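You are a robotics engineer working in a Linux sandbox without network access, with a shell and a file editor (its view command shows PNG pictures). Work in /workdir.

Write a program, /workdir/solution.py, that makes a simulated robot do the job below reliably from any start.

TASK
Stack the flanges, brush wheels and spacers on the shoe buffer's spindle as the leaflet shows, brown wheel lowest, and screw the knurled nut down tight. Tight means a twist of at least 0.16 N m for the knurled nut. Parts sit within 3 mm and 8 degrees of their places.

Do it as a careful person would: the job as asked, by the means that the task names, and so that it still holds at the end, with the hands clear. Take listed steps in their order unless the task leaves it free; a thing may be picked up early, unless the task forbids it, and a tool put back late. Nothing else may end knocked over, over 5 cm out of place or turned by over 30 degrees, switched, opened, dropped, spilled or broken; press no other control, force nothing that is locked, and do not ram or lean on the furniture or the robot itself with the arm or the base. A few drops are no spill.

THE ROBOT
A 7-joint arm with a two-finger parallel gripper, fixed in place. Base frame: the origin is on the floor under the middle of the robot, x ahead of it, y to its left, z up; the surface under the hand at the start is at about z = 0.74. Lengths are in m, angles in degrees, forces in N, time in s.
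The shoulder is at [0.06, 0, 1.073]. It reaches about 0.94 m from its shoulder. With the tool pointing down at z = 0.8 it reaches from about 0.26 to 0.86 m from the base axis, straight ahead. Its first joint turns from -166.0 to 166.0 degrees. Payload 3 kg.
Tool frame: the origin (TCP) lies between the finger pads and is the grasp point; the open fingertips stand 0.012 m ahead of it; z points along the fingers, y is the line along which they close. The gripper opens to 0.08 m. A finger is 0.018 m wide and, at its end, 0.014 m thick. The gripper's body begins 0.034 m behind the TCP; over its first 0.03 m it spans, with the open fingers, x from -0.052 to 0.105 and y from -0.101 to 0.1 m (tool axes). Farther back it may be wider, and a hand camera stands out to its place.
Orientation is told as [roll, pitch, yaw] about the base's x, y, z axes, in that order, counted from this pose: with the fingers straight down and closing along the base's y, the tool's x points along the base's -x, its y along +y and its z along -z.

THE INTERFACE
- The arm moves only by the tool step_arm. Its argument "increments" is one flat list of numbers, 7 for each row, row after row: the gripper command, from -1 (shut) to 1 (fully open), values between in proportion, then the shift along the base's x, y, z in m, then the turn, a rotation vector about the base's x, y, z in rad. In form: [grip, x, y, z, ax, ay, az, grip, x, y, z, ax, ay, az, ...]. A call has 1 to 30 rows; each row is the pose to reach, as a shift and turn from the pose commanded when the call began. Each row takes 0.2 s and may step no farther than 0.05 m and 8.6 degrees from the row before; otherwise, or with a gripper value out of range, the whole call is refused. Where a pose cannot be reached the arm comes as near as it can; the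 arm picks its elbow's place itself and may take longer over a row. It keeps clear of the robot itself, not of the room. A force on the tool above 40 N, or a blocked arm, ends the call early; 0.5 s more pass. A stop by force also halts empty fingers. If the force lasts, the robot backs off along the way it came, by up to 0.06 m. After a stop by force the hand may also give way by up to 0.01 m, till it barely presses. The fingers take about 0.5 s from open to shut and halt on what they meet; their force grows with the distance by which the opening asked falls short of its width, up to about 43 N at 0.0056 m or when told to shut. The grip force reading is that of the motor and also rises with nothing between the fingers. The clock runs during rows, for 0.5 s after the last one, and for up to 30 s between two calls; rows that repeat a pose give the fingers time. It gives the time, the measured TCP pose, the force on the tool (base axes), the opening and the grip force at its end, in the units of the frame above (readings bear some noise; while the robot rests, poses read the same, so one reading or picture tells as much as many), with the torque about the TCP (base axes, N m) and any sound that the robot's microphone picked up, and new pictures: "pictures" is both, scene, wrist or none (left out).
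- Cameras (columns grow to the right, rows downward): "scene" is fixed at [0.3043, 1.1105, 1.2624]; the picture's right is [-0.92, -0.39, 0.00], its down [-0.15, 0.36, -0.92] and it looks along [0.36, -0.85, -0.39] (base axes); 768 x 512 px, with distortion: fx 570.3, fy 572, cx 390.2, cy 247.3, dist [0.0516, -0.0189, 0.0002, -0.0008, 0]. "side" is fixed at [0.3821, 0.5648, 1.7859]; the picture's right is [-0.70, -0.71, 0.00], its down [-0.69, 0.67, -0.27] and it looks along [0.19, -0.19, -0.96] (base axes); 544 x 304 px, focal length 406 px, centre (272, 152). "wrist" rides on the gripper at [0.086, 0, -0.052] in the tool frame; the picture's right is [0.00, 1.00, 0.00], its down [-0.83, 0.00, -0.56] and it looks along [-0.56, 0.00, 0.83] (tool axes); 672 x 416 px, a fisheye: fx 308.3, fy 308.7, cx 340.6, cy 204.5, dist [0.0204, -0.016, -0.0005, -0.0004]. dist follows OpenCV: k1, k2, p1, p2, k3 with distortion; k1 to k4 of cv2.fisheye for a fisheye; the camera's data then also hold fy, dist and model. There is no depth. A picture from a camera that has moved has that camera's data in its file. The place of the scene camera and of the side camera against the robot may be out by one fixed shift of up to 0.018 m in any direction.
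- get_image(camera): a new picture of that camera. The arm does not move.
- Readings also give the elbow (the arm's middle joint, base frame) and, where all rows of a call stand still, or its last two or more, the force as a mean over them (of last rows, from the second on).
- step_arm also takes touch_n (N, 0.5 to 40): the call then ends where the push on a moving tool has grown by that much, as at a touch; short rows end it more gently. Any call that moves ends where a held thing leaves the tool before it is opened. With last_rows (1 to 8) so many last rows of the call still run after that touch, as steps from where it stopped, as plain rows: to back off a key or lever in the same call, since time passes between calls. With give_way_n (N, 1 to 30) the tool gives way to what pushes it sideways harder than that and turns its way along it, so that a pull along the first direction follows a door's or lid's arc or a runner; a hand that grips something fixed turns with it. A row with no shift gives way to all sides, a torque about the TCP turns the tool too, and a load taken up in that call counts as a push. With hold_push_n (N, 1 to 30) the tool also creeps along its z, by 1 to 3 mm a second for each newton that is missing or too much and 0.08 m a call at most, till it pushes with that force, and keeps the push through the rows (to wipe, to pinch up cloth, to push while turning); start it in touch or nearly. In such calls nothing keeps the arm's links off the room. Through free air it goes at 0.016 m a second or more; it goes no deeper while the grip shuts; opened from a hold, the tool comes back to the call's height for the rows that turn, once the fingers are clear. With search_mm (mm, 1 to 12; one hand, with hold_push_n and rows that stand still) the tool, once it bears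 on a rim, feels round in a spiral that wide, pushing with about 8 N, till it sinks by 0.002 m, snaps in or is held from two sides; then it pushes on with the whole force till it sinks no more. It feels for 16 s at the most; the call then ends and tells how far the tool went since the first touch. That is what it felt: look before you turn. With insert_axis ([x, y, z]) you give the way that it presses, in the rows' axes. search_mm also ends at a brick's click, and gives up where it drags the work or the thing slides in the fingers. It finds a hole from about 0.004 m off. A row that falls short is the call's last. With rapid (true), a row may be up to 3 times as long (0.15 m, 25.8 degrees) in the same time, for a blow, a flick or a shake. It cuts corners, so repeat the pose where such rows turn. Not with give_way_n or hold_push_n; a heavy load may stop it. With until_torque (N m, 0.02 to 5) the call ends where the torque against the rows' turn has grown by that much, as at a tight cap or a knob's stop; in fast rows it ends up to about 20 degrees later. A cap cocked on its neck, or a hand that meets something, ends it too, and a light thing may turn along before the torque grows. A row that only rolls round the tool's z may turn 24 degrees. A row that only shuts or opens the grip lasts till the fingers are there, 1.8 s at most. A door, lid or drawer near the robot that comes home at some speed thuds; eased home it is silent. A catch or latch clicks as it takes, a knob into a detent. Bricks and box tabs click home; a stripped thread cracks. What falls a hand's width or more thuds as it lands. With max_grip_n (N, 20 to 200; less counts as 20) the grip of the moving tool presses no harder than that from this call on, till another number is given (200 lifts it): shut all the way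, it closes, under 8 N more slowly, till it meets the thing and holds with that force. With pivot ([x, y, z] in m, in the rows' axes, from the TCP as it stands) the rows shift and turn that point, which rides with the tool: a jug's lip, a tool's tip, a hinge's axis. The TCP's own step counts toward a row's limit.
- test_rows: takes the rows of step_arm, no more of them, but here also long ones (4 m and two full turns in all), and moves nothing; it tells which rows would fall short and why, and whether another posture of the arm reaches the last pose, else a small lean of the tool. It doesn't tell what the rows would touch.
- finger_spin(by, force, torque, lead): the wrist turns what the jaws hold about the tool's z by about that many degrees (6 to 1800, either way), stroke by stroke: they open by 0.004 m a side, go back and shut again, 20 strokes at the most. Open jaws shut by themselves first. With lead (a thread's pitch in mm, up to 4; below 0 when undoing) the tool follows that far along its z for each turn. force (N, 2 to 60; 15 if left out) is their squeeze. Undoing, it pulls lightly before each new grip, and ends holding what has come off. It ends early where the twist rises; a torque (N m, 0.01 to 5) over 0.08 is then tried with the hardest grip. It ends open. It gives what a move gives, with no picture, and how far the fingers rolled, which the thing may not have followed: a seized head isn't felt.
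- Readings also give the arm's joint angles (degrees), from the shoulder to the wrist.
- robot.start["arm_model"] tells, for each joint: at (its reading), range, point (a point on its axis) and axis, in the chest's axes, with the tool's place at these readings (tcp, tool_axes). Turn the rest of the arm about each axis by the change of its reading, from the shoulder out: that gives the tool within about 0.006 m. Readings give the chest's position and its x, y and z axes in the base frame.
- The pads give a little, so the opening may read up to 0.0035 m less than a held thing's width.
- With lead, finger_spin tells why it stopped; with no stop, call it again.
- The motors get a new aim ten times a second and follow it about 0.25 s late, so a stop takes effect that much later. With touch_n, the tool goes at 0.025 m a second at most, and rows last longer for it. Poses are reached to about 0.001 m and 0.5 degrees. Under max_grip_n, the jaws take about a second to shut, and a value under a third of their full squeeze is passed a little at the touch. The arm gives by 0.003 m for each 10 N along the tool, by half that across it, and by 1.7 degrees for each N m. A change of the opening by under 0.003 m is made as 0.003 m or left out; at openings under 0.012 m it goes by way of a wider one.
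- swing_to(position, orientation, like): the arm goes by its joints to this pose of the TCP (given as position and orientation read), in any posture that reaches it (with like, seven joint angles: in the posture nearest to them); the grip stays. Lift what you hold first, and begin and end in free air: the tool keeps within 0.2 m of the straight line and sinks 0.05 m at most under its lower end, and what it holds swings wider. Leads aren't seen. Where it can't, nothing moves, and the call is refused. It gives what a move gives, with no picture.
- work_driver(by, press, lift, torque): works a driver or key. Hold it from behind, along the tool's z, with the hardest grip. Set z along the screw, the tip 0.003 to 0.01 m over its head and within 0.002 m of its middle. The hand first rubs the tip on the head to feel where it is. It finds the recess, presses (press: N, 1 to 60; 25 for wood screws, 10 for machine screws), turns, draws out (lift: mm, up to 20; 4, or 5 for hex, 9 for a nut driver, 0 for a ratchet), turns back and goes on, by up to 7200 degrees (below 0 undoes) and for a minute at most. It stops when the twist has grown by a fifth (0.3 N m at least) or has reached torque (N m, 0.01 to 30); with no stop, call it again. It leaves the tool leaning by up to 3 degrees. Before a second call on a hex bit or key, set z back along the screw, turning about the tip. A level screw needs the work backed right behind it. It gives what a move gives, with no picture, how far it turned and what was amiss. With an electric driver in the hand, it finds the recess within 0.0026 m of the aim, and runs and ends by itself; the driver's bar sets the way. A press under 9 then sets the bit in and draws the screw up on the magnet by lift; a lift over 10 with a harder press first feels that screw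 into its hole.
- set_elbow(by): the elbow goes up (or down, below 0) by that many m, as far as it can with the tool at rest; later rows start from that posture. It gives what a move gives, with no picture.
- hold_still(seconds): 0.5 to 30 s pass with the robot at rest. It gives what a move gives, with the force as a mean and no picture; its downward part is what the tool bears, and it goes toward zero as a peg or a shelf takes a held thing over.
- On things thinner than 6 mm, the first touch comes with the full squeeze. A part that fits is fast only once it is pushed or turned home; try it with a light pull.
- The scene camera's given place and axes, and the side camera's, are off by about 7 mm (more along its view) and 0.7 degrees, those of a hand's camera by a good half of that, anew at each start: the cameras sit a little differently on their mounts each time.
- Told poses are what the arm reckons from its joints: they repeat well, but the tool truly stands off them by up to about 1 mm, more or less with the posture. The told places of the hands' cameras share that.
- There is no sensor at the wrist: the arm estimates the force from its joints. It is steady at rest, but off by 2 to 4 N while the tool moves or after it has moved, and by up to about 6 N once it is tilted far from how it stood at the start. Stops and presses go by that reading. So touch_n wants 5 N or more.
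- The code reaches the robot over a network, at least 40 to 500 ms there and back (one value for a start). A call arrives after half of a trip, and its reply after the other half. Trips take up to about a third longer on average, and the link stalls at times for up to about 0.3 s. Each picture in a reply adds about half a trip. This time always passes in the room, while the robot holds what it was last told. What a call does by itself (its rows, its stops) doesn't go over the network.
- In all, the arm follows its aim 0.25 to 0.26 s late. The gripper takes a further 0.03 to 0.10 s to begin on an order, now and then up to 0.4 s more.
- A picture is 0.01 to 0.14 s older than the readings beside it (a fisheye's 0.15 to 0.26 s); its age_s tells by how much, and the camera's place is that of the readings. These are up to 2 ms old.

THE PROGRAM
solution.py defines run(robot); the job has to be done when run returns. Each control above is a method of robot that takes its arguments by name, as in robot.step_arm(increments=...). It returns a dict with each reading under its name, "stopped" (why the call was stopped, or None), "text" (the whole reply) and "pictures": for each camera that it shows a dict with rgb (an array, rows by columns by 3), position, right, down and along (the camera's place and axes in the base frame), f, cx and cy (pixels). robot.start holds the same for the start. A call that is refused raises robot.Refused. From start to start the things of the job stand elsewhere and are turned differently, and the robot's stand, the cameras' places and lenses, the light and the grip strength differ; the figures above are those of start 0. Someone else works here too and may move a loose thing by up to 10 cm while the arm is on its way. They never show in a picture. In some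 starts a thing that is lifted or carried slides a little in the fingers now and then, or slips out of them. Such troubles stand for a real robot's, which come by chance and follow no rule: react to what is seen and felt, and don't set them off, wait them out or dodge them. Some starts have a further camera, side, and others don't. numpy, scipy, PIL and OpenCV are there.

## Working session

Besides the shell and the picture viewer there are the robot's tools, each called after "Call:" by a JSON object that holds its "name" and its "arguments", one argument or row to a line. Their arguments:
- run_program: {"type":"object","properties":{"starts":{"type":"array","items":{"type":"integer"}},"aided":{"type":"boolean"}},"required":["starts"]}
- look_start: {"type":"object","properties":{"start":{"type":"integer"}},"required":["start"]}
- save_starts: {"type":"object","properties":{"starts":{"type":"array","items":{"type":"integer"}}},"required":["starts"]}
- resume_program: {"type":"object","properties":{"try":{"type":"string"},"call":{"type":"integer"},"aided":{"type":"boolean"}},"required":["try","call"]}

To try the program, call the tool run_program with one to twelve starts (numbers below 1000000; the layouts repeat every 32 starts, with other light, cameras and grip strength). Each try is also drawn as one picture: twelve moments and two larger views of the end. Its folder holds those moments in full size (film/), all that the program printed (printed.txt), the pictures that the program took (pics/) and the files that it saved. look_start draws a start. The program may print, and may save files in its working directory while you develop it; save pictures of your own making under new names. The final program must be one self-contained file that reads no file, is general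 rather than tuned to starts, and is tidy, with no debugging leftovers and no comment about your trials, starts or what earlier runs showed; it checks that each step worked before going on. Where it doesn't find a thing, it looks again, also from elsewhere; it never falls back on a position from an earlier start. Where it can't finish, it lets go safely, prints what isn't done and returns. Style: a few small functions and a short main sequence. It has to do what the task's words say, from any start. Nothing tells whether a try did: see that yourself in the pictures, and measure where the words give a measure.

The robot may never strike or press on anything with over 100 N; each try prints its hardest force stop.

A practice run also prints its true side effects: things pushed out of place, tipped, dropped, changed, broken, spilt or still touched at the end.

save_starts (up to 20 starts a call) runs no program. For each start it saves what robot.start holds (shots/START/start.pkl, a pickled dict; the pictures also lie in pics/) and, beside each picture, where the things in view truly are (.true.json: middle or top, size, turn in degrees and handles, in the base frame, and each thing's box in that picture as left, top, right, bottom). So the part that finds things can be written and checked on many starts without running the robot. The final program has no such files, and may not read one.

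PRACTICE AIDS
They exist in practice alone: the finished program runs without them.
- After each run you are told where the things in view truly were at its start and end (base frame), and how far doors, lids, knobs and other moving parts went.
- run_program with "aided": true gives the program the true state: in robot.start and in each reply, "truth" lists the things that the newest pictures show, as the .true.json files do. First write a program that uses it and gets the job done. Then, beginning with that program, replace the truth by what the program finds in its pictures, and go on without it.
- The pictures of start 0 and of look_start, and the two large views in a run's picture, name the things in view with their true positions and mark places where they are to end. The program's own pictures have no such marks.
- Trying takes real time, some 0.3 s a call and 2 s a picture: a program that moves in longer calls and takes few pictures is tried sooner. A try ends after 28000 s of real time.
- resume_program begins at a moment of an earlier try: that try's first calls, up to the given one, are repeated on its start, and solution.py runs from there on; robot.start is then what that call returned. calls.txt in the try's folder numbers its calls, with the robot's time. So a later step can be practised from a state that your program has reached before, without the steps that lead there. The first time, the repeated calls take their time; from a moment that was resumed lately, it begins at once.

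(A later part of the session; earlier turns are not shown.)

Call:
{"name": "run_program", "arguments": {
  "starts": [0,1,2,3,4,5,6,7,8,9,11,21],
  "aided": true
}}

```text
start 0: the program ran to its end; ended at 491 s after 176 calls; force stops 0; side effects: none; picture: runs/009_start0/film.png
truly, at the start (base frame, m): brass flange middle [0.683, 0.356, 0.744], turned -142.0 degrees; brown brush wheel middle [0.496, 0.242, 0.758], turned -110.0 degrees; spacer middle [0.54, 0.486, 0.745], turned 33.0 degrees; black brush wheel middle [0.655, 0.612, 0.758], turned -154.0 degrees; spacer middle [0.72, 0.269, 0.745], turned 180.0 degrees; cream wool wheel middle [0.659, 0.2, 0.758], turned -70.0 degrees; brass flange middle [0.588, 0.106, 0.744], turned 89.0 degrees; knurled nut middle [0.468, 0.571, 0.749], turned -178.0 degrees
truly, at the end (base frame, m): brass flange middle [0.59, 0.37, 0.77], turned -133.0 degrees; brown brush wheel middle [0.59, 0.37, 0.792], turned -91.0 degrees; spacer middle [0.59, 0.37, 0.815], turned 22.0 degrees; black brush wheel middle [0.59, 0.37, 0.838], turned -149.0 degrees; spacer middle [0.591, 0.37, 0.861], turned -167.0 degrees; cream wool wheel middle [0.59, 0.37, 0.884], turned -30.0 degrees; brass flange middle [0.59, 0.37, 0.906], turned 112.0 degrees; knurled nut middle [0.59, 0.37, 0.92], turned 162.0 degrees; leaflet middle [0.947, 0.442, 0.873], turned -95.0 degrees
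STUCK brown brush wheel 16 [0.58888771 0.37052892 0.9024    ] 0.0555
SLID black brush wheel 26 [0.0008 0.004  0.    ]
STUCK black brush wheel 27 [0.58927541 0.37332402 0.90297425] 0.0555
Done

start 1: the program ran to its end; ended at 394 s after 186 calls; force stops 0; side effects: none; picture: runs/009_start1/film.png
truly, at the start (base frame, m): brass flange middle [0.376, 0.715, 0.744], turned -58.0 degrees; brown brush wheel middle [0.452, 0.336, 0.758], turned 150.0 degrees; spacer middle [0.623, 0.489, 0.745], turned -113.0 degrees; black brush wheel middle [0.351, 0.839, 0.758], turned -79.0 degrees; spacer middle [0.346, 0.563, 0.745], turned -156.0 degrees; cream wool wheel middle [0.772, 0.446, 0.758], turned -149.0 degrees; brass flange middle [0.672, 0.314, 0.744], turned 154.0 degrees; knurled nut middle [0.33, 0.457, 0.749], turned 166.0 degrees
truly, at the end (base frame, m): brass flange middle [0.376, 0.715, 0.744], turned -58.0 degrees; brown brush wheel middle [0.474, 0.502, 0.792], turned 136.0 degrees; spacer middle [0.623, 0.489, 0.745], turned -113.0 degrees; black brush wheel middle [0.474, 0.502, 0.838], turned -105.0 degrees; spacer middle [0.474, 0.502, 0.815], turned -163.0 degrees; cream wool wheel middle [0.772, 0.446, 0.758], turned -149.0 degrees; brass flange middle [0.474, 0.503, 0.77], turned 177.0 degrees; knurled nut middle [0.33, 0.457, 0.749], turned 166.0 degrees; leaflet middle [0.682, 0.779, 0.873], turned -54.0 degrees
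the brown brush wheel slipped out call 45 pic 15 at [0.468 0.42  1.023]
   [([0.464, 0.398, 0.758], 0)]
STUCK brown brush wheel 26 [0.47387386 0.50143968 0.8871991 ] 0.0555
the arm did not get there call 120 pic 38 at [0.47 0.5  1.02]
   [([0.623, 0.489, 0.745], 0), ([0.474, 0.502, 0.815], 0)]
the arm did not get there call 137 pic 45 at [0.473 0.502 1.02 ]
   [([0.623, 0.489, 0.745], 0), ([0.474, 0.502, 0.815], 0)]
the arm did not get there call 154 pic 52 at [0.473 0.502 1.02 ]
   [([0.623, 0.489, 0.745], 0), ([0.474, 0.502, 0.815], 0)]
the arm did not get there call 171 pic 59 at [0.474 0.502 1.02 ]
   [([0.623, 0.489, 0.745], 0), ([0.474, 0.502, 0.815], 0)]
Not done: could not fit the spacer

start 2: the program ran to its end; ended at 666 s after 255 calls; force stops 0; side effects: none; picture: runs/009_start2/film.png
truly, at the start (base frame, m): brass flange middle [0.548, 0.439, 0.744], turned 117.0 degrees; brown brush wheel middle [0.477, 0.247, 0.758], turned -165.0 degrees; spacer middle [0.386, 0.173, 0.745], turned -75.0 degrees; black brush wheel middle [0.474, 0.554, 0.758], turned -103.0 degrees; spacer middle [0.679, 0.319, 0.745], turned 129.0 degrees; cream wool wheel middle [0.661, 0.131, 0.758], turned 14.0 degrees; brass flange middle [0.761, 0.123, 0.744], turned 44.0 degrees; knurled nut middle [0.723, 0.231, 0.749], turned 142.0 degrees
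truly, at the end (base frame, m): brass flange middle [0.59, 0.27, 0.906], turned 73.0 degrees; brown brush wheel middle [0.59, 0.271, 0.792], turned 150.0 degrees; spacer middle [0.59, 0.27, 0.815], turned -80.0 degrees; black brush wheel middle [0.589, 0.27, 0.838], turned -150.0 degrees; spacer middle [0.59, 0.27, 0.861], turned 128.0 degrees; cream wool wheel middle [0.589, 0.27, 0.884], turned 30.0 degrees; brass flange middle [0.59, 0.27, 0.77], turned 58.0 degrees; knurled nut middle [0.59, 0.27, 0.92], turned 134.0 degrees; leaflet middle [0.927, 0.258, 0.873], turned -90.0 degrees
STUCK brass flange 11 [0.58854614 0.27060606 0.90300061] 0.0432
the brown brush wheel is not where it was call 60 pic 18 at [0.477 0.248 0.841]
   [([0.406, 0.312, 0.758], 0)]
STUCK brown brush wheel 29 [0.58848869 0.2694902  0.90320801] 0.0559
STUCK cream wool wheel 54 [0.58772633 0.27045744 0.90210394] 0.0554
Done

start 3: the program ran to its end; ended at 633 s after 211 calls; force stops 0; side effects: none; picture: runs/009_start3/film.png
truly, at the start (base frame, m): brass flange middle [0.661, 0.253, 0.744], turned -60.0 degrees; brown brush wheel middle [0.567, 0.23, 0.758], turned -36.0 degrees; spacer middle [0.749, 0.086, 0.745], turned -2.0 degrees; black brush wheel middle [0.419, 0.363, 0.758], turned -28.0 degrees; spacer middle [0.54, 0.585, 0.745], turned 68.0 degrees; cream wool wheel middle [0.383, 0.127, 0.758], turned -2.0 degrees; brass flange middle [0.75, 0.208, 0.744], turned 50.0 degrees; knurled nut middle [0.692, 0.322, 0.749], turned 109.0 degrees
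truly, at the end (base frame, m): brass flange middle [0.59, 0.37, 0.77], turned -48.0 degrees; brown brush wheel middle [0.59, 0.37, 0.792], turned -31.0 degrees; spacer middle [0.59, 0.37, 0.861], turned 34.0 degrees; black brush wheel middle [0.59, 0.37, 0.838], turned -32.0 degrees; spacer middle [0.59, 0.37, 0.815], turned 52.0 degrees; cream wool wheel middle [0.59, 0.37, 0.884], turned 31.0 degrees; brass flange middle [0.59, 0.37, 0.906], turned 67.0 degrees; knurled nut middle [0.59, 0.37, 0.92], turned 125.0 degrees; leaflet middle [0.935, 0.285, 0.873], turned -89.0 degrees
STUCK spacer 31 [0.58948099 0.37000184 0.89439386] 0.0266
the knurled nut is not where it was call 168 pic 47 at [0.419 0.363 0.829]
   [([0.499, 0.316, 0.749], 0)]
SLID knurled nut 57 [ 0.0018  0.0032 -0.006 ]
Done

start 4: the program ran to its end; ended at 743 s after 283 calls; force stops 0; side effects: none; picture: runs/009_start4/film.png
truly, at the start (base frame, m): brass flange middle [0.373, 0.301, 0.744], turned 42.0 degrees; brown brush wheel middle [0.592, 0.117, 0.758], turned 118.0 degrees; spacer middle [0.696, -0.024, 0.745], turned 13.0 degrees; black brush wheel middle [0.518, 0.396, 0.758], turned -111.0 degrees; spacer middle [0.612, 0.423, 0.745], turned -74.0 degrees; cream wool wheel middle [0.476, 0.033, 0.758], turned -82.0 degrees; brass flange middle [0.725, 0.232, 0.744], turned 64.0 degrees; knurled nut middle [0.598, 0.483, 0.749], turned 75.0 degrees
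truly, at the end (base frame, m): brass flange middle [0.59, 0.27, 0.906], turned -3.0 degrees; brown brush wheel middle [0.59, 0.27, 0.792], turned 150.0 degrees; spacer middle [0.59, 0.27, 0.861], turned 33.0 degrees; black brush wheel middle [0.59, 0.27, 0.838], turned -153.0 degrees; spacer middle [0.59, 0.27, 0.815], turned -84.0 degrees; cream wool wheel middle [0.59, 0.27, 0.884], turned -88.0 degrees; brass flange middle [0.59, 0.27, 0.77], turned 71.0 degrees; knurled nut middle [0.59, 0.27, 0.92], turned 59.0 degrees; leaflet middle [0.936, 0.225, 0.873], turned -92.0 degrees
the brass flange slipped out call 27 pic 10 at [0.59  0.269 0.955]
   [([0.371, 0.302, 0.744], 0), ([0.725, 0.232, 0.744], 0)]
the brass flange slipped out call 56 pic 20 at [0.59  0.271 0.956]
   [([0.37, 0.303, 0.744], 0), ([0.725, 0.232, 0.744], 0)]
SLID brass flange 30 [-0.0008 -0.0007 -0.004 ]
STUCK brass flange 31 [0.59029432 0.27098759 0.9036071 ] 0.042
the brass flange slipped out call 221 pic 65 at [0.59  0.27  0.957]
   [([0.422, 0.331, 0.744], 0), ([0.59, 0.27, 0.77], 0)]
Done

start 5: the program ran to its end; ended at 390 s after 191 calls; force stops 0; side effects: none; picture: runs/009_start5/film.png
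truly, at the start (base frame, m): brass flange middle [0.403, 0.451, 0.744], turned -106.0 degrees; brown brush wheel middle [0.597, 0.332, 0.758], turned -45.0 degrees; spacer middle [0.401, 0.568, 0.745], turned 73.0 degrees; black brush wheel middle [0.672, 0.542, 0.758], turned -13.0 degrees; spacer middle [0.496, 0.342, 0.745], turned 68.0 degrees; cream wool wheel middle [0.521, 0.689, 0.758], turned -117.0 degrees; brass flange middle [0.487, 0.431, 0.744], turned 142.0 degrees; knurled nut middle [0.429, 0.734, 0.749], turned -94.0 degrees
truly, at the end (base frame, m): brass flange middle [0.545, 0.502, 0.77], turned -106.0 degrees; brown brush wheel middle [0.544, 0.502, 0.792], turned -44.0 degrees; spacer middle [0.401, 0.568, 0.745], turned 73.0 degrees; black brush wheel middle [0.672, 0.542, 0.758], turned -13.0 degrees; spacer middle [0.545, 0.502, 0.815], turned 72.0 degrees; cream wool wheel middle [0.521, 0.689, 0.758], turned -117.0 degrees; brass flange middle [0.487, 0.431, 0.744], turned 142.0 degrees; knurled nut middle [0.429, 0.734, 0.749], turned -94.0 degrees; leaflet middle [0.696, 0.792, 0.873], turned -50.0 degrees
the brass flange is not where it was call 22 pic 9 at [0.402 0.451 0.753]
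   [([0.42, 0.363, 0.744], 0), ([0.487, 0.431, 0.744], 0)]
the black brush wheel is not where it was call 103 pic 33 at [0.669 0.541 0.774]
   [([0.672, 0.542, 0.758], 0)]
the black brush wheel is not where it was call 127 pic 42 at [0.67  0.541 0.774]
   [([0.672, 0.542, 0.758], 0)]
the black brush wheel is not where it was call 151 pic 51 at [0.67  0.541 0.774]
   [([0.672, 0.542, 0.758], 0)]
the black brush wheel is not where it was call 175 pic 60 at [0.67  0.541 0.774]
   [([0.672, 0.542, 0.758], 0)]
Not done: could not fit the black brush wheel

start 6: the program ran to its end; ended at 536 s after 203 calls; force stops 0; side effects: none; picture: runs/009_start6/film.png
truly, at the start (base frame, m): brass flange middle [0.73, 0.162, 0.744], turned -81.0 degrees; brown brush wheel middle [0.688, 0.028, 0.758], turned 6.0 degrees; spacer middle [0.502, 0.111, 0.745], turned 179.0 degrees; black brush wheel middle [0.585, 0.503, 0.758], turned -123.0 degrees; spacer middle [0.44, 0.524, 0.745], turned 36.0 degrees; cream wool wheel middle [0.593, 0.096, 0.758], turned -3.0 degrees; brass flange middle [0.687, 0.293, 0.744], turned -58.0 degrees; knurled nut middle [0.494, 0.398, 0.749], turned 52.0 degrees
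truly, at the end (base frame, m): brass flange middle [0.59, 0.27, 0.77], turned -68.0 degrees; brown brush wheel middle [0.59, 0.27, 0.792], turned 29.0 degrees; spacer middle [0.589, 0.27, 0.861], turned -168.0 degrees; black brush wheel middle [0.59, 0.27, 0.838], turned -151.0 degrees; spacer middle [0.59, 0.271, 0.815], turned 9.0 degrees; cream wool wheel middle [0.589, 0.27, 0.884], turned -89.0 degrees; brass flange middle [0.59, 0.27, 0.906], turned -56.0 degrees; knurled nut middle [0.59, 0.27, 0.92], turned 37.0 degrees; leaflet middle [0.935, 0.342, 0.873], turned -87.0 degrees
the cream wool wheel slipped out call 122 pic 35 at [0.588 0.272 0.974]
   [([0.579, 0.058, 0.758], 0)]
Done

start 7: the program ran to its end; ended at 480 s after 235 calls; force stops 0; side effects: none; picture: runs/009_start7/film.png
truly, at the start (base frame, m): brass flange middle [0.481, 0.358, 0.744], turned -173.0 degrees; brown brush wheel middle [0.855, 0.26, 0.758], turned 148.0 degrees; spacer middle [0.667, 0.369, 0.745], turned -129.0 degrees; black brush wheel middle [0.391, 0.675, 0.758], turned -177.0 degrees; spacer middle [0.408, 0.579, 0.745], turned -61.0 degrees; cream wool wheel middle [0.498, 0.622, 0.758], turned -100.0 degrees; brass flange middle [0.632, 0.285, 0.744], turned -180.0 degrees; knurled nut middle [0.702, 0.533, 0.749], turned 171.0 degrees
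truly, at the end (base frame, m): brass flange middle [0.58, 0.467, 0.77], turned -164.0 degrees; brown brush wheel middle [0.58, 0.467, 0.792], turned -166.0 degrees; spacer middle [0.58, 0.467, 0.815], turned -130.0 degrees; black brush wheel middle [0.58, 0.467, 0.838], turned 132.0 degrees; spacer middle [0.579, 0.466, 0.861], turned -78.0 degrees; cream wool wheel middle [0.58, 0.467, 0.884], turned -105.0 degrees; brass flange middle [0.58, 0.467, 0.906], turned -164.0 degrees; knurled nut middle [0.702, 0.533, 0.749], turned 171.0 degrees; leaflet middle [0.765, 0.72, 0.873], turned -48.0 degrees
the brass flange is not where it was call 22 pic 9 at [0.48  0.357 0.754]
   [([0.474, 0.263, 0.744], 0), ([0.632, 0.285, 0.744], 0)]
SLID brown brush wheel 24 [ 0.     -0.0027  0.    ]
SLID black brush wheel 34 [-0.0002  0.     -0.006 ]
no room to grip the knurled nut call 171 pic 51 at [0.58  0.466 0.961]
   [([0.702, 0.533, 0.749], 0)]
no room to grip the knurled nut call 188 pic 58 at [0.579 0.467 1.02 ]
   [([0.702, 0.533, 0.749], 0)]
no room to grip the knurled nut call 204 pic 65 at [0.579 0.467 1.02 ]
   [([0.702, 0.533, 0.749], 0)]
no room to grip the knurled nut call 220 pic 72 at [0.579 0.467 1.02 ]
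   [([0.702, 0.533, 0.749], 0)]
Not done: could not fit the knurled nut

start 8: the program crashed; ended at 25 s after 14 calls; force stops 0; side effects: none; picture: runs/009_start8/film.png
truly, at the start (base frame, m): brass flange middle [0.527, 0.641, 0.744], turned -46.0 degrees; brown brush wheel middle [0.552, 0.299, 0.758], turned 51.0 degrees; spacer middle [0.344, 0.468, 0.745], turned -177.0 degrees; black brush wheel middle [0.408, 0.721, 0.758], turned -61.0 degrees; spacer middle [0.417, 0.407, 0.745], turned -84.0 degrees; cream wool wheel middle [0.594, 0.563, 0.758], turned 32.0 degrees; brass flange middle [0.461, 0.205, 0.744], turned -63.0 degrees; knurled nut middle [0.488, 0.584, 0.749], turned 21.0 degrees
truly, at the end (base frame, m): brass flange middle [0.527, 0.641, 0.744], turned -46.0 degrees; brown brush wheel middle [0.552, 0.299, 0.758], turned 51.0 degrees; spacer middle [0.344, 0.468, 0.745], turned -177.0 degrees; black brush wheel middle [0.408, 0.721, 0.758], turned -61.0 degrees; spacer middle [0.417, 0.407, 0.745], turned -84.0 degrees; cream wool wheel middle [0.594, 0.563, 0.758], turned 32.0 degrees; brass flange middle [0.461, 0.205, 0.744], turned -63.0 degrees; knurled nut middle [0.488, 0.584, 0.749], turned 21.0 degrees; leaflet middle [0.661, 0.775, 0.873], turned -46.0 degrees
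Traceback (most recent call last):
  File "solution.py", line 730, in run
    bench = survey(arm)
  File "solution.py", line 570, in survey
    mount, plate = calibrate(pictures, plate)
    ^^^^^^^^^^^^
TypeError: cannot unpack non-iterable NoneType object

start 9: the program crashed; ended at 22 s after 14 calls; force stops 0; side effects: none; picture: runs/009_start9/film.png
truly, at the start (base frame, m): brass flange middle [0.42, 0.345, 0.744], turned 60.0 degrees; brown brush wheel middle [0.609, 0.158, 0.758], turned 6.0 degrees; spacer middle [0.32, 0.46, 0.745], turned -149.0 degrees; black brush wheel middle [0.513, 0.512, 0.758], turned 23.0 degrees; spacer middle [0.633, 0.445, 0.745], turned 124.0 degrees; cream wool wheel middle [0.652, 0.248, 0.758], turned 127.0 degrees; brass flange middle [0.548, 0.277, 0.744], turned -102.0 degrees; knurled nut middle [0.414, 0.619, 0.749], turned 124.0 degrees
truly, at the end (base frame, m): brass flange middle [0.42, 0.345, 0.744], turned 60.0 degrees; brown brush wheel middle [0.609, 0.158, 0.758], turned 6.0 degrees; spacer middle [0.32, 0.46, 0.745], turned -149.0 degrees; black brush wheel middle [0.513, 0.512, 0.758], turned 23.0 degrees; spacer middle [0.633, 0.445, 0.745], turned 124.0 degrees; cream wool wheel middle [0.652, 0.248, 0.758], turned 127.0 degrees; brass flange middle [0.548, 0.277, 0.744], turned -102.0 degrees; knurled nut middle [0.414, 0.619, 0.749], turned 124.0 degrees; leaflet middle [0.689, 0.681, 0.873], turned -37.0 degrees
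Traceback (most recent call last):
  File "solution.py", line 730, in run
    bench = survey(arm)
  File "solution.py", line 570, in survey
    mount, plate = calibrate(pictures, plate)
    ^^^^^^^^^^^^
TypeError: cannot unpack non-iterable NoneType object

start 11: the program ran to its end; ended at 620 s after 225 calls; force stops 0; side effects: none; picture: runs/009_start11/film.png
truly, at the start (base frame, m): brass flange middle [0.705, -0.392, 0.744], turned 23.0 degrees; brown brush wheel middle [0.393, -0.715, 0.758], turned -98.0 degrees; spacer middle [0.261, -0.531, 0.745], turned -62.0 degrees; black brush wheel middle [0.45, -0.394, 0.758], turned 151.0 degrees; spacer middle [0.472, -0.621, 0.745], turned -88.0 degrees; cream wool wheel middle [0.278, -0.821, 0.758], turned 70.0 degrees; brass flange middle [0.278, -0.671, 0.744], turned -76.0 degrees; knurled nut middle [0.361, -0.492, 0.749], turned -98.0 degrees
truly, at the end (base frame, m): brass flange middle [0.396, -0.58, 0.906], turned -5.0 degrees; brown brush wheel middle [0.396, -0.58, 0.792], turned -75.0 degrees; spacer middle [0.396, -0.58, 0.815], turned -60.0 degrees; black brush wheel middle [0.396, -0.58, 0.838], turned 164.0 degrees; spacer middle [0.397, -0.58, 0.861], turned -91.0 degrees; cream wool wheel middle [0.396, -0.58, 0.884], turned 104.0 degrees; brass flange middle [0.395, -0.58, 0.77], turned -62.0 degrees; knurled nut middle [0.396, -0.58, 0.92], turned -99.0 degrees; leaflet middle [0.667, -0.815, 0.873], turned -133.0 degrees
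STUCK brown brush wheel 16 [ 0.39886318 -0.57923716  0.89202367] 0.0557
the spacer slipped out call 66 pic 21 at [ 0.396 -0.581  0.955]
   [([0.261, -0.531, 0.745], 0), ([0.472, -0.621, 0.745], 0)]
STUCK cream wool wheel 47 [ 0.39632724 -0.58080407  0.92599914] 0.0557
Done

start 21: the program ran to its end; ended at 535 s after 268 calls; force stops 0; side effects: none; picture: runs/009_start21/film.png
truly, at the start (base frame, m): brass flange middle [0.719, 0.218, 0.744], turned 87.0 degrees; brown brush wheel middle [0.437, -0.031, 0.758], turned 79.0 degrees; spacer middle [0.698, -0.063, 0.745], turned -15.0 degrees; black brush wheel middle [0.718, 0.406, 0.758], turned 74.0 degrees; spacer middle [0.521, 0.391, 0.745], turned -122.0 degrees; cream wool wheel middle [0.42, 0.191, 0.758], turned -69.0 degrees; brass flange middle [0.597, 0.049, 0.744], turned 56.0 degrees; knurled nut middle [0.593, 0.243, 0.749], turned 92.0 degrees
truly, at the end (base frame, m): brass flange middle [0.59, 0.17, 0.906], turned 87.0 degrees; brown brush wheel middle [0.59, 0.171, 0.792], turned 90.0 degrees; spacer middle [0.59, 0.17, 0.861], turned 10.0 degrees; black brush wheel middle [0.59, 0.17, 0.838], turned 30.0 degrees; spacer middle [0.59, 0.171, 0.815], turned -144.0 degrees; cream wool wheel middle [0.59, 0.17, 0.884], turned -90.0 degrees; brass flange middle [0.59, 0.171, 0.77], turned 70.0 degrees; knurled nut middle [0.593, 0.243, 0.749], turned 92.0 degrees; leaflet middle [0.927, 0.164, 0.873], turned -85.0 degrees
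STUCK spacer 21 [0.59012015 0.1722761  0.90228574] 0.027
the black brush wheel is not where it was call 80 pic 25 at [0.723 0.416 0.771]
   [([0.756, 0.453, 0.758], 0)]
the knurled nut is not where it was call 180 pic 54 at [0.595 0.246 0.761]
   [([0.593, 0.243, 0.749], 0)]
the knurled nut is not where it was call 204 pic 63 at [0.594 0.247 0.762]
   [([0.593, 0.243, 0.749], 0)]
the knurled nut is not where it was call 228 pic 72 at [0.595 0.246 0.763]
   [([0.593, 0.243, 0.749], 0)]
the knurled nut is not where it was call 252 pic 81 at [0.594 0.246 0.762]
   [([0.593, 0.243, 0.749], 0)]
Not done: could not fit the knurled nut
```

```bash
cd /workdir && cat > dev/lg.sh <<'EOF'
#!/bin/bash
# lg.sh run from to
awk -v a=$2 -v b=$3 '/^  #[0-9]+ /{n=substr($1,2)+0} n>=a&&n<=b' /workdir/runs/$1/log.txt | sed 's/<thread_on//; s/<fit_next//; s/the force on the tool changed by as much as was asked.*/TOUCH/; s/; the commanded pose.*//' | cut -c1-${4:-210}
EOF
chmod +x dev/lg.sh; dev/lg.sh 009_start8 0 14; dev/lg.sh 009_start1 116 121; dev/lg.sh 009_start0 44 52;  dev/lg.sh 009_start0 82 92; grep -h "^calib" -A1 runs/009_start*/log.txt | grep -v leaflet | tr -d '\n' | sed 's/calib/\n/g' | awk '{print $1,$2,$NF}'
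```

```text
  #0 0  p=[0.1012, 0.5462, 1.1068] y=-0.0 t=-0.1 F=[0.0, 0.0, 0.0] Tz=0.0 w=0.0800 g=0 q=[85, -2, 1, 115, 0, 66, 86] 
   want [0.5899 0.199  1.07  ] 45 0.0 [ 21.   3.   0. 115.  -0.  62. -24.]
  #1 4 travel<look_round<survey p=[0.5897, 0.1987, 1.07] y=45.0 t=0.1 F=[-1.0, 1.3, -0.2] Tz=-0.06 w=0.0800 g=0 q=[27, 3, -6, 115, 1, 62, -25] 
  #2 PIC 0 ['picture', 'look_round', 'survey']
   want [0.4484 0.3404 1.07  ] 45 0.0 [ 41.  -5.   0. 125.  -0.  60.  -4.]
  #3 6 travel<look_round<survey p=[0.4477, 0.341, 1.07] y=45.0 t=0.1 F=[1.1, 1.3, -0.5] Tz=0.03 w=0.0800 g=0 q=[36, -5, 5, 125, 0, 60, -4] 
  #4 PIC 1 ['picture', 'look_round', 'survey']
   want [0.307  0.4819 1.07  ] 45 0.0 [ 63.  -1.   0. 120.  -0.  61.  18.]
  #5 9 travel<look_round<survey p=[0.3079, 0.4813, 1.0701] y=45.0 t=0.1 F=[0.7, 0.2, 0.2] Tz=-0.03 w=0.0800 g=0 q=[46, -1, 17, 120, 0, 61, 18] 
  #6 PIC 2 ['picture', 'look_round', 'survey']
   want [0.5545 0.4465 1.02  ] -53 0.0 [42. 23.  0. 95.  0. 62. 95.]
  #7 13 travel<look_round<survey p=[0.5543, 0.4467, 1.0196] y=-53.0 t=0.1 F=[0.5, 2.3, 0.8] Tz=0.05 w=0.0800 g=0 q=[40, 23, 2, 94, -1, 63, 96] 
  #8 PIC 3 ['picture', 'look_round', 'survey']
   want [0.5545 0.4465 1.02  ] 37 0.0 [42. 23.  0. 94. -0. 63.  5.]
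  #9 17 travel<look_round<survey p=[0.5541, 0.4464, 1.0201] y=37.0 t=-0.2 F=[1.0, -0.4, -0.6] Tz=-0.02 w=0.0800 g=0 q=[40, 23, 2, 94, -1, 63, 6] 
  #10 PIC 4 ['picture', 'look_round', 'survey']
   want [0.5545 0.4465 1.02  ] 127 0.0 [ 42.  23.   0.  94.  -0.  62. -85.]
  #11 21 travel<look_round<survey p=[0.5547, 0.4466, 1.02] y=127.0 t=-0.1 F=[-0.9, 1.8, 0.8] Tz=0.04 w=0.0800 g=0 q=[43, 23, -1, 94, 0, 63, -85] 
  #12 PIC 5 ['picture', 'look_round', 'survey']
   want [0.5545 0.4465 1.02  ] 217 0.0 [  42.   23.    0.   95.    0.   62. -175.]
  #13 24 travel<look_round<survey p=[0.5539, 0.4469, 1.0199] y=217.1 t=-0.1 F=[1.1, 1.7, 1.0] Tz=0.02 w=0.0800 g=0 q=[40, 23, 3, 95, -1, 62, -174] 
  #14 PIC 6 ['picture', 'look_round', 'survey']
  #116 259 go p=[0.4703, 0.5005, 0.9602] y=204.4 t=-41.9 F=[-1.2, -0.9, -1.8] Tz=0.04 w=0.0800 g=0 q=[49, 17, -1, 120, -80, 16, -82] 
  #117 PIC 37 ['picture', 'is_seated', 'thread_on']
   seat black brush wheel [0.51 0.56 0.59 0.61 0.62 0.62 0.62 0.6  0.56] true c=[0.474, 0.502, 0.838] z=[0.82, 0.856] yaw=-105.0 tilt=0
** pick spacer [0.622 0.488 0.74 ] [ 21. -12.   0.] 0.029
  #118 261 jaws<pick p=[0.4701, 0.5003, 0.9603] y=204.5 t=-42.0 F=[-1.4, -0.8, -1.5] Tz=0.02 w=0.0420 g=0 q=[49, 17, -1, 120, -80, 15, -82] 
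  #119 262 go<rise<travel p=[0.4697, 0.5001, 1.0205] y=204.5 t=-41.8 F=[-0.7, -3.0, -1.9] Tz=-0.06 w=0.0420 g=0 q=[47, 11, 2, 122, -65, 19, -98] 
** the arm did not get there call 120 pic 38 at [0.47 0.5  1.02]
  #120 264 jaws p=[0.4697, 0.5003, 1.0204] y=204.5 t=-41.8 F=[-0.6, -3.0, -1.8] Tz=-0.05 w=0.0800 g=0 q=[47, 11, 2, 122, -65, 18, -98] 
  #121 266 jaws<look_again p=[0.4697, 0.5003, 1.0204] y=204.5 t=-41.8 F=[-0.7, -2.9, -1.9] Tz=-0.08 w=0.0800 g=0 q=[47, 11, 2, 122, -65, 18, -98] 
   want [0.5092 0.2546 1.07  ] 45 0.0 [ 30.  -5.   0. 125.   0.  60. -16.]
  #44 90 travel<carry_over p=[0.5903, 0.3709, 1.0199] y=438.3 t=0.1 F=[0.4, -0.1, -0.3] Tz=-0.26 w=0.0555 g=43 q=[34, 20, 2, 100, -1, 60, -43] 
  #45 92 go<carry_over p=[0.5902, 0.3703, 0.9737] y=438.7 t=0.1 F=[-0.3, -0.3, -1.1] Tz=-0.03 w=0.0555 g=43 q=[33, 22, 2, 102, -1, 55, -43] 
  #46 PIC 15 ['picture', 'carry_over', 'thread_on']
   scan 0.13 0.19 0.22 0.25 0.25 0.31 0.36 0.29 0.17 expected [0.589  0.3706 0.942 ] at0 [-0.7  0.1  0. ] true c=[0.591, 0.371, 0.96] z=[0.942, 0.978] yaw=-90.0 tilt=0
   hex -0.19231269373572246
  #47 93 go p=[0.5903, 0.3702, 0.9694] y=438.1 t=0.1 F=[0.2, -0.4, -0.2] Tz=-0.01 w=0.0555 g=44 q=[33, 23, 2, 103, -1, 55, -43] 
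  #48 97 go p=[0.5901, 0.3695, 0.9341] y=438.2 t=0.1 F=[-2.2, -1.1, 3.2] Tz=-0.31 w=0.0555 g=43 q=[33, 26, 2, 104, -1, 50, -43] stopped in row 15: TOUCH
** STUCK brown brush wheel 16 [0.58888771 0.37052892 0.9024    ] 0.0555
  #49 PIC 16 ['picture', 'thread_on', 'fit_next']
  #50 99 jaws p=[0.59, 0.3694, 0.9341] y=438.2 t=0.2 F=[0.4, 0.5, 0.8] Tz=-0.32 w=0.0800 g=0 q=[33, 25, 2, 104, -1, 50, -43] heard: thud
  #51 100 go p=[0.5915, 0.3705, 0.9604] y=438.5 t=-0.0 F=[-1.5, 0.1, -1.1] Tz=-0.12 w=0.0800 g=0 q=[33, 24, 2, 103, -1, 53, -43] 
  #52 PIC 17 ['picture', 'is_seated', 'thread_on']
   seat brown brush wheel [0.35 0.43 0.48 0.48 0.47 0.45 0.37 0.29 0.21] true c=[0.59, 0.37, 0.792] z=[0.774, 0.81] yaw=-91.0 tilt=0
** pick spacer [0.539 0.487 0.74 ] [75.  0.  0.] 0.047
  #82 160 go<rise<travel p=[0.6521, 0.6111, 1.0196] y=435.7 t=24.2 F=[2.1, 0.4, -0.7] Tz=-0.07 w=0.0555 g=43 q=[42, 54, 4, 51, 11, 55, -37] 
   want [0.5909 0.3694 1.02  ] 84 23.899999999999995 [ 32.  14.   0. 113.  29.  42. -71.]
  #83 162 travel<carry_over p=[0.5912, 0.3688, 1.0199] y=443.5 t=23.8 F=[2.4, 1.0, 0.2] Tz=-0.24 w=0.0555 g=42 q=[29, 14, 3, 113, 28, 42, -71] 
  #84 164 go<carry_over p=[0.5908, 0.3699, 0.9757] y=443.5 t=23.8 F=[0.8, 0.9, 0.5] Tz=-0.16 w=0.0555 g=43 q=[29, 17, 4, 114, 30, 37, -74] 
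  #85 PIC 26 ['picture', 'carry_over', 'thread_on']
   scan 0.04 0.04 0.06 0.07 0.06 0.14 0.28 0.10 0.09 expected [0.5893 0.3713 0.9418] at0 [-3.7 -0.3  1.6] true c=[0.591, 0.371, 0.96] z=[0.942, 0.978] yaw=-147.0 tilt=0
** SLID black brush wheel 26 [0.0008 0.004  0.    ]
   hex -1.1326184035745896
  #86 165 go p=[0.5896, 0.3657, 0.9724] y=443.5 t=24.1 F=[1.6, 2.7, 0.2] Tz=-0.05 w=0.0555 g=43 q=[28, 17, 4, 116, 31, 36, -75] 
  #87 169 go p=[0.59, 0.3675, 0.9368] y=443.5 t=24.6 F=[0.6, 4.8, 0.6] Tz=-0.31 w=0.0555 g=43 q=[30, 21, 3, 116, 35, 33, -79] stopped in row 16: TOUCH
** STUCK black brush wheel 27 [0.58927541 0.37332402 0.90297425] 0.0555
  #88 PIC 27 ['picture', 'thread_on', 'fit_next']
  #89 170 jaws p=[0.5903, 0.3654, 0.9365] y=443.6 t=23.9 F=[2.0, 1.8, 1.0] Tz=-0.22 w=0.0800 g=0 q=[30, 21, 3, 116, 34, 33, -78] 
  #90 172 go p=[0.5904, 0.365, 0.9609] y=443.6 t=24.2 F=[0.2, 1.0, 0.2] Tz=-0.25 w=0.0800 g=0 q=[30, 18, 2, 116, 32, 35, -76] 
  #91 PIC 28 ['picture', 'is_seated', 'thread_on']
   seat black brush wheel [0.06 0.16 0.4  0.52 0.54 0.33 0.15 0.1  0.08] true c=[0.59, 0.37, 0.838] z=[0.82, 0.856] yaw=-149.0 tilt=0
** pick spacer [0.719 0.27  0.74 ] [72.  6.  0.] 0.017
  #92 173 jaws<pick p=[0.5904, 0.3649, 0.9609] y=443.1 t=24.2 F=[0.4, 0.8, 0.2] Tz=-0.22 w=0.0418 g=0 q=[30, 18, 2, 116, 32, 35, -76] 
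  
7 50 0.16460228681098954--
7 50 0.08019285895525452--
5 40 0.17857587119708285--
7 48 0.14990736566157636--
6 46 0.13645744586854883--
6 44 0.10506781592217607--
6 44 0.14444294709705388--
7 54 0.15298698788037934--
6 40 0.16587501078438782--
7 54 0.15167198900551473
```

```bash
cd /workdir && grep -h "scan" runs/009_start*/log.txt | sed 's/expected//; s/true c=//' | cut -c8-190 | awk '{print}' | python3 -c "
import sys,re,numpy as np
for l in sys.stdin:
    a=re.findall(r'\[([^\]]*)\]',l); sc=list(map(float,l.split('[')[0].split()))
    g=np.array(a[0].split(),float); d=np.array(a[1].split(),float)
    if len(a)<4: print('notruth',l); continue
    c=np.array(a[2].split(','),float); z=np.array(a[3].split(','),float)
    e=np.r_[c[:2]-g[:2],z[0]-g[2]]*1000
    if z[0]>0.9 and (np.abs(e).max()>2.2 or np.abs(d).max()>1.5 or 'tilt=0' not in l): print(sc,'seen',d,'true-exp',e.round(1),'h',round(z[1]-z[0],3),l.split()[-1])
"
```

```text
[0.26, 0.28, 0.32, 0.36, 0.45, 0.58, 0.59, 0.44, 0.38] seen [0.2 0.1 0.1] true-exp [ 1.4 -1.7 -0.5] h 0.009 tilt=1
[0.04, 0.04, 0.06, 0.07, 0.06, 0.14, 0.28, 0.1, 0.09] seen [-3.7 -0.3  1.6] true-exp [ 1.7 -0.3  0.2] h 0.036 tilt=0
[0.26, 0.25, 0.31, 0.35, 0.44, 0.42, 0.41, 0.32, 0.24] seen [-0.2  0.1 -0. ] true-exp [3.3 0.3 0.2] h 0.019 tilt=0
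[0.2, 0.24, 0.32, 0.33, 0.33, 0.46, 0.52, 0.44, 0.28] seen [ 0.4 -0.2  0. ] true-exp [-2.2  1.2 -0.5] h 0.009 tilt=1
[0.08, 0.08, 0.15, 0.24, 0.25, 0.29, 0.4, 0.37, 0.19] seen [-0.3  0.   0.1] true-exp [-3.6 -2.5  0. ] h 0.036 tilt=0
[0.29, 0.34, 0.32, 0.33, 0.35, 0.41, 0.48, 0.43, 0.33] seen [-0.2 -0.4  0. ] true-exp [-1.1  1.2 -0.1] h 0.01 tilt=1
[0.09, 0.1, 0.08, 0.07, 0.15, 0.17, 0.23, 0.18, 0.11] seen [-0.1 -0.2  0. ] true-exp [-5.1  5.3 -0.3] h 0.037 tilt=1
[0.14, 0.19, 0.26, 0.28, 0.34, 0.39, 0.31, 0.22, 0.16] seen [-0.6  0.8 -0. ] true-exp [ 2.2  2.2 -0.6] h 0.037 tilt=0
[0.2, 0.22, 0.25, 0.29, 0.34, 0.41, 0.45, 0.27, 0.2] seen [-0.1 -0.5 -0. ] true-exp [3.5 0.  0.2] h 0.036 tilt=0
[0.26, 0.27, 0.28, 0.33, 0.35, 0.31, 0.26, 0.24, 0.22] seen [-0.1 -0.2 -0. ] true-exp [ 2.8  0.1 -0.7] h 0.011 tilt=0
[0.19, 0.21, 0.23, 0.28, 0.35, 0.51, 0.55, 0.33, 0.24] seen [-0.7  0.4 -0. ] true-exp [ 2.6 -0.1  0.3] h 0.036 tilt=0
[0.19, 0.22, 0.24, 0.26, 0.29, 0.3, 0.27, 0.17, 0.13] seen [ 0.2 -0.1 -0. ] true-exp [ 2.6 -0.6  0. ] h 0.036 tilt=0
[0.24, 0.3, 0.35, 0.43, 0.44, 0.41, 0.39, 0.29, 0.23] seen [-0.5 -0.3  0. ] true-exp [ 3.9 -0.1 -0.1] h 0.019 tilt=1
[0.15, 0.16, 0.18, 0.2, 0.23, 0.31, 0.4, 0.4, 0.24] seen [ 0.  0. -0.] true-exp [ 1.2 -2.6  0.4] h 0.036 tilt=1
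[0.06, 0.06, 0.07, 0.08, 0.14, 0.16, 0.25, 0.21, 0.12] seen [-1.3  0.   0.4] true-exp [-1.4 -3.2 -0.6] h 0.037 tilt=0
[0.11, 0.12, 0.15, 0.15, 0.18, 0.22, 0.25, 0.19, 0.14] seen [ 0.3 -0.7 -0. ] true-exp [ 0.5 -3.5 -0.1] h 0.037 tilt=1
[0.2, 0.23, 0.29, 0.34, 0.27, 0.37, 0.46, 0.42, 0.29] seen [-0.8  0.1  0. ] true-exp [ 0.4  0.2 -0.7] h 0.009 tilt=1
[0.15, 0.22, 0.23, 0.26, 0.29, 0.36, 0.46, 0.42, 0.24] seen [ 0.2 -0.3 -0. ] true-exp [ 0.8  0.3 -1.2] h 0.037 tilt=1
[0.31, 0.36, 0.47, 0.48, 0.44, 0.37, 0.28, 0.23, 0.19] seen [8.6 0.7 0. ] true-exp [ 0.6  0.2 -4.6] h 0.019 tilt=0
[0.36, 0.35, 0.34, 0.46, 0.5, 0.38, 0.27, 0.24, 0.21] seen [ 7.1 -1.9 -0. ] true-exp [ 0.2 -0.8 -4.8] h 0.008 tilt=0
[0.1, 0.12, 0.15, 0.16, 0.2, 0.26, 0.26, 0.18, 0.13] seen [ 0.8 -0.4 -0. ] true-exp [-0.8 -1.5 -0.6] h 0.037 tilt=1
[0.17, 0.18, 0.19, 0.23, 0.27, 0.32, 0.4, 0.48, 0.29] seen [-0.7 -0.8 -0. ] true-exp [ 1.2 -1.2  0.3] h 0.037 tilt=1
[0.25, 0.26, 0.29, 0.31, 0.35, 0.37, 0.37, 0.32, 0.26] seen [-0.3 -0.4  0. ] true-exp [ 0.4 -1.  -0.1] h 0.011 tilt=1
[0.07, 0.07, 0.07, 0.09, 0.19, 0.23, 0.36, 0.21, 0.12] seen [ 2.6  0.3 -0.8] true-exp [ 0.3 -2.8 -0.3] h 0.036 tilt=1
[0.29, 0.34, 0.43, 0.55, 0.51, 0.32, 0.24, 0.19, 0.14] seen [9.3 1.7 0. ] true-exp [ 0.4  0.  -6.9] h 0.037 tilt=0
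```

```bash
cd /workdir && cat > dev/an1.py <<'EOF'
import sys,re,numpy as np,glob
for f in sorted(glob.glob('/workdir/runs/%s*/log.txt'%sys.argv[1])):
    cur=None
    for l in open(f):
        a=re.findall(r'\[([^\]]*)\]',l)
        if l.startswith('calib'): pass
        if l.startswith('** pick'): cur=[f.split('/')[-2][4:],l[8:14],a[1]]; big=False
        elif l.startswith('   face') and len(a)>=4:
            p=np.array(a[0].split(),float); c=np.array(a[2].split(','),float); e=(p[:2]-c[:2])*1000
            cur.append('%s %s'%(e.round(1),l.split(']')[2].split()[0])); big|=np.abs(e).max()>2
        elif l.startswith('   scan') and len(a)>=4:
            g=np.array(a[0].split(),float); c=np.array(a[2].split(','),float); e=(g[:2]-c[:2])*1000
            cur.append('| %s'%e.round(1)); big|=np.abs(e).max()>2
            if big: print(*cur)
EOF
python3 dev/an1.py 009; grep -A1 -h "^calib" runs/009_start{0,1,2,3,11}/log.txt | grep -v "^--"
```

```text
start0 brass   20. -18.   0. [-1.1  1.6] 0.62 [-1.6  2.1] 0.52 [-1.6  1.6] 0.48 | [-1.4  1.7]
start0 brown  59.  0.  0. [-1.6  0.1] 0.69 [-1.8 -0.2] 0.4 [-2.1  0.1] 0.43 | [-2.  -0.4]
start0 spacer 75.  0.  0. [-1.8  0.1] 0.77 [-2.6  0.6] 0.51 [-2.3  0.6] 0.46 | [-2.   0.2]
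start0 black  76. 24.  0. [-2.3 -0.9] 0.74 [-2.1 -0.4] 0.25 [-2.8  0.8] 0.25 | [-1.7  0.3]
start0 spacer 72.  6.  0. [-1.8  0.3] 0.68 [-1.8  1.1] 0.48 [-2.1  0.3] 0.41 | [-1.4  0.2]
start0 cream  49.  0.  0. [-2.1  1.1] 0.42 [-2.3  0.6] 0.25 [-1.1  1.3] 0.25 | [-1.2 -0.4]
start0 brass  41.  0.  0. [-1.8  0.3] 0.67 [-2.1  0.6] 0.46 [-2.3  0.8] 0.43 | [-1.9 -0.2]
start0 knurle 84.  0.  0. [-1.3  0.3] 0.54 [-2.3 -0.9] 0.44 [-2.1 -0.7] 0.38 | [-3.3 -0.3]
start11 brass  -42.   0.   0. [ 0.5 -0.5] 0.72 [ 1.  -1.5] 0.51 [ 1.  -1.8] 0.47 | [ 2.2 -1.2]
start11 brown  15. 12.  0. [1.  0.2] 0.68 [4.7 0.7] 0.38 [5.  0.5] 0.31 | [3.6 2.5]
start11 spacer -39.   0.   0. [ 1.  -0.8] 0.84 [ 1. -1.] 0.64 [ 1.5 -2. ] 0.57 | [ 1.1 -1.2]
start11 cream  -65.  18.   0. [ 1.  -1.5] 0.41 [ 2.  -5.3] 0.19 [ 2.5 -6.5] 0.19 | [ 5.1 -5.3]
start2 brass  72.  0.  0. [-2.1 -0.3] 0.65 [-2.9 -0.5] 0.41 [-1.9 -0.3] 0.44 | [-1.7  0.4]
start2 brass  40.  0.  0. [-1.1  1.5] 0.65 [-1.9  2. ] 0.38 [-2.1  0.5] 0.39 | [-1.5  0. ]
start2 brown  72.  0.  0. [-1.6  0.7] 0.67 [-2.6 -0.5] 0.4 [-2.9 -1. ] 0.36 | [-2.2 -2.2]
start2 brown  70.  0.  0. [-1.9 -0.3] 0.68 [-2.7 -1. ] 0.38 [-3.4 -0.3] 0.37 | [-3.5  0. ]
start2 spacer 58.  0.  0. [-1.6  0.7] 0.73 [-3.1  0.7] 0.46 [-1.9  0. ] 0.43 | [-2.8 -0.1]
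start2 black  83.  0.  0. [-2.1 -0.5] 0.77 [-2.4 -1.8] 0.44 [-2.4 -1.3] 0.43 | [-2.6  0.1]
start2 spacer  67. -18.   0. [-2.1  0.2] 0.67 [-2.9  0.5] 0.58 [-2.9  0.2] 0.45 | [-0.1  0.6]
start2 cream  42.  0.  0. [-1.9  2. ] 0.35 [-2.6  1.7] 0.23 [-2.6  0.7] 0.23 | [-2.6  0.6]
start2 brass  78.  0.  0. [-1.6  0. ] 0.66 [-2.6  0. ] 0.46 [-1.9 -1. ] 0.44 | [-0.5  0.5]
start2 knurle 83.  0.  0. [-1.4 -0.8] 0.54 [-2.1 -1.5] 0.41 [-2.6 -1.5] 0.35 | [-3.9  0.1]
start21 brass  35.  0.  0. [-0.6  1.5] 0.68 [-0.4  1.8] 0.49 [-0.9  2.3] 0.5 | [-0.9  1.9]
start21 brown  26.  0.  0. [-1.1  1.8] 0.73 [-0.6  2. ] 0.3 [-0.4  2. ] 0.34 | [-1.2  2.6]
start21 spacer 70.  0.  0. [-1.4  1.5] 0.81 [-2.1  1.5] 0.54 [-2.1  1.5] 0.49 | [-1.1  1.9]
start21 black  63. 18.  0. [-2.4  1.3] 0.77 [-2.1  3. ] 0.36 [-1.4  3. ] 0.32 | [1.4 3.2]
start21 spacer 25.  0.  0. [-0.6  2.5] 0.85 [-0.6  2.8] 0.63 [-0.4  2.5] 0.6 | [0.6 1.8]
start21 cream  58.  0.  0. [-1.1  1.8] 0.46 [-0.6  1.8] 0.31 [-1.1  2.8] 0.33 | [-0.5  3.5]
start5 brown  62.  0.  0. [-2.1  0.3] 0.73 [-1.6  1. ] 0.41 [-0.6  1. ] 0.38 | [-1.2  1.2]
start6 spacer 84.  0.  0. [0.  0.9] 0.86 [0.  3.2] 0.73 [0.  1.9] 0.72 | [0.4 1. ]
start7 brown  48. 18.  0. [-1.  -0.3] 0.73 [1.  1.9] 0.35 [2.2 2.4] 0.28 | [-0.3  2.8]
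calib 7 50 [ 0.0019  0.0015  0.0012 -0.0065 -0.0038  0.0016  0.5894  0.3708 -0.0629] 0.16460228681098954
leaflet (array([0.85612335, 0.41601941, 0.74      ]), np.float64(-4.0), np.float64(0.2435916494693414))
calib 7 50 [-2.00000e-03 -2.80000e-03 -4.70000e-03 -2.00000e-03  8.60000e-03
 -0.00000e+00  4.73600e-01  5.02000e-01  4.50748e+01] 0.08019285895525452
calib 7 48 [ 1.800e-03 -6.000e-04 -1.900e-03 -4.000e-04 -3.300e-03  5.000e-04
  5.894e-01  2.700e-01  1.712e-01] 0.14990736566157636
calib 6 44 [-0.0022 -0.003   0.0012 -0.0061 -0.0065 -0.005   0.5897  0.3709  0.1246] 0.10506781592217607
leaflet (array([0.8605169, 0.2433796, 0.74     ]), np.float64(5.0), 0.21)
calib 5 40 [ 7.000000e-04 -2.600000e-03 -3.900000e-03  4.500000e-03  7.300000e-03
  3.100000e-03  3.967000e-01 -5.808000e-01  1.350053e+02] 0.17857587119708285
```

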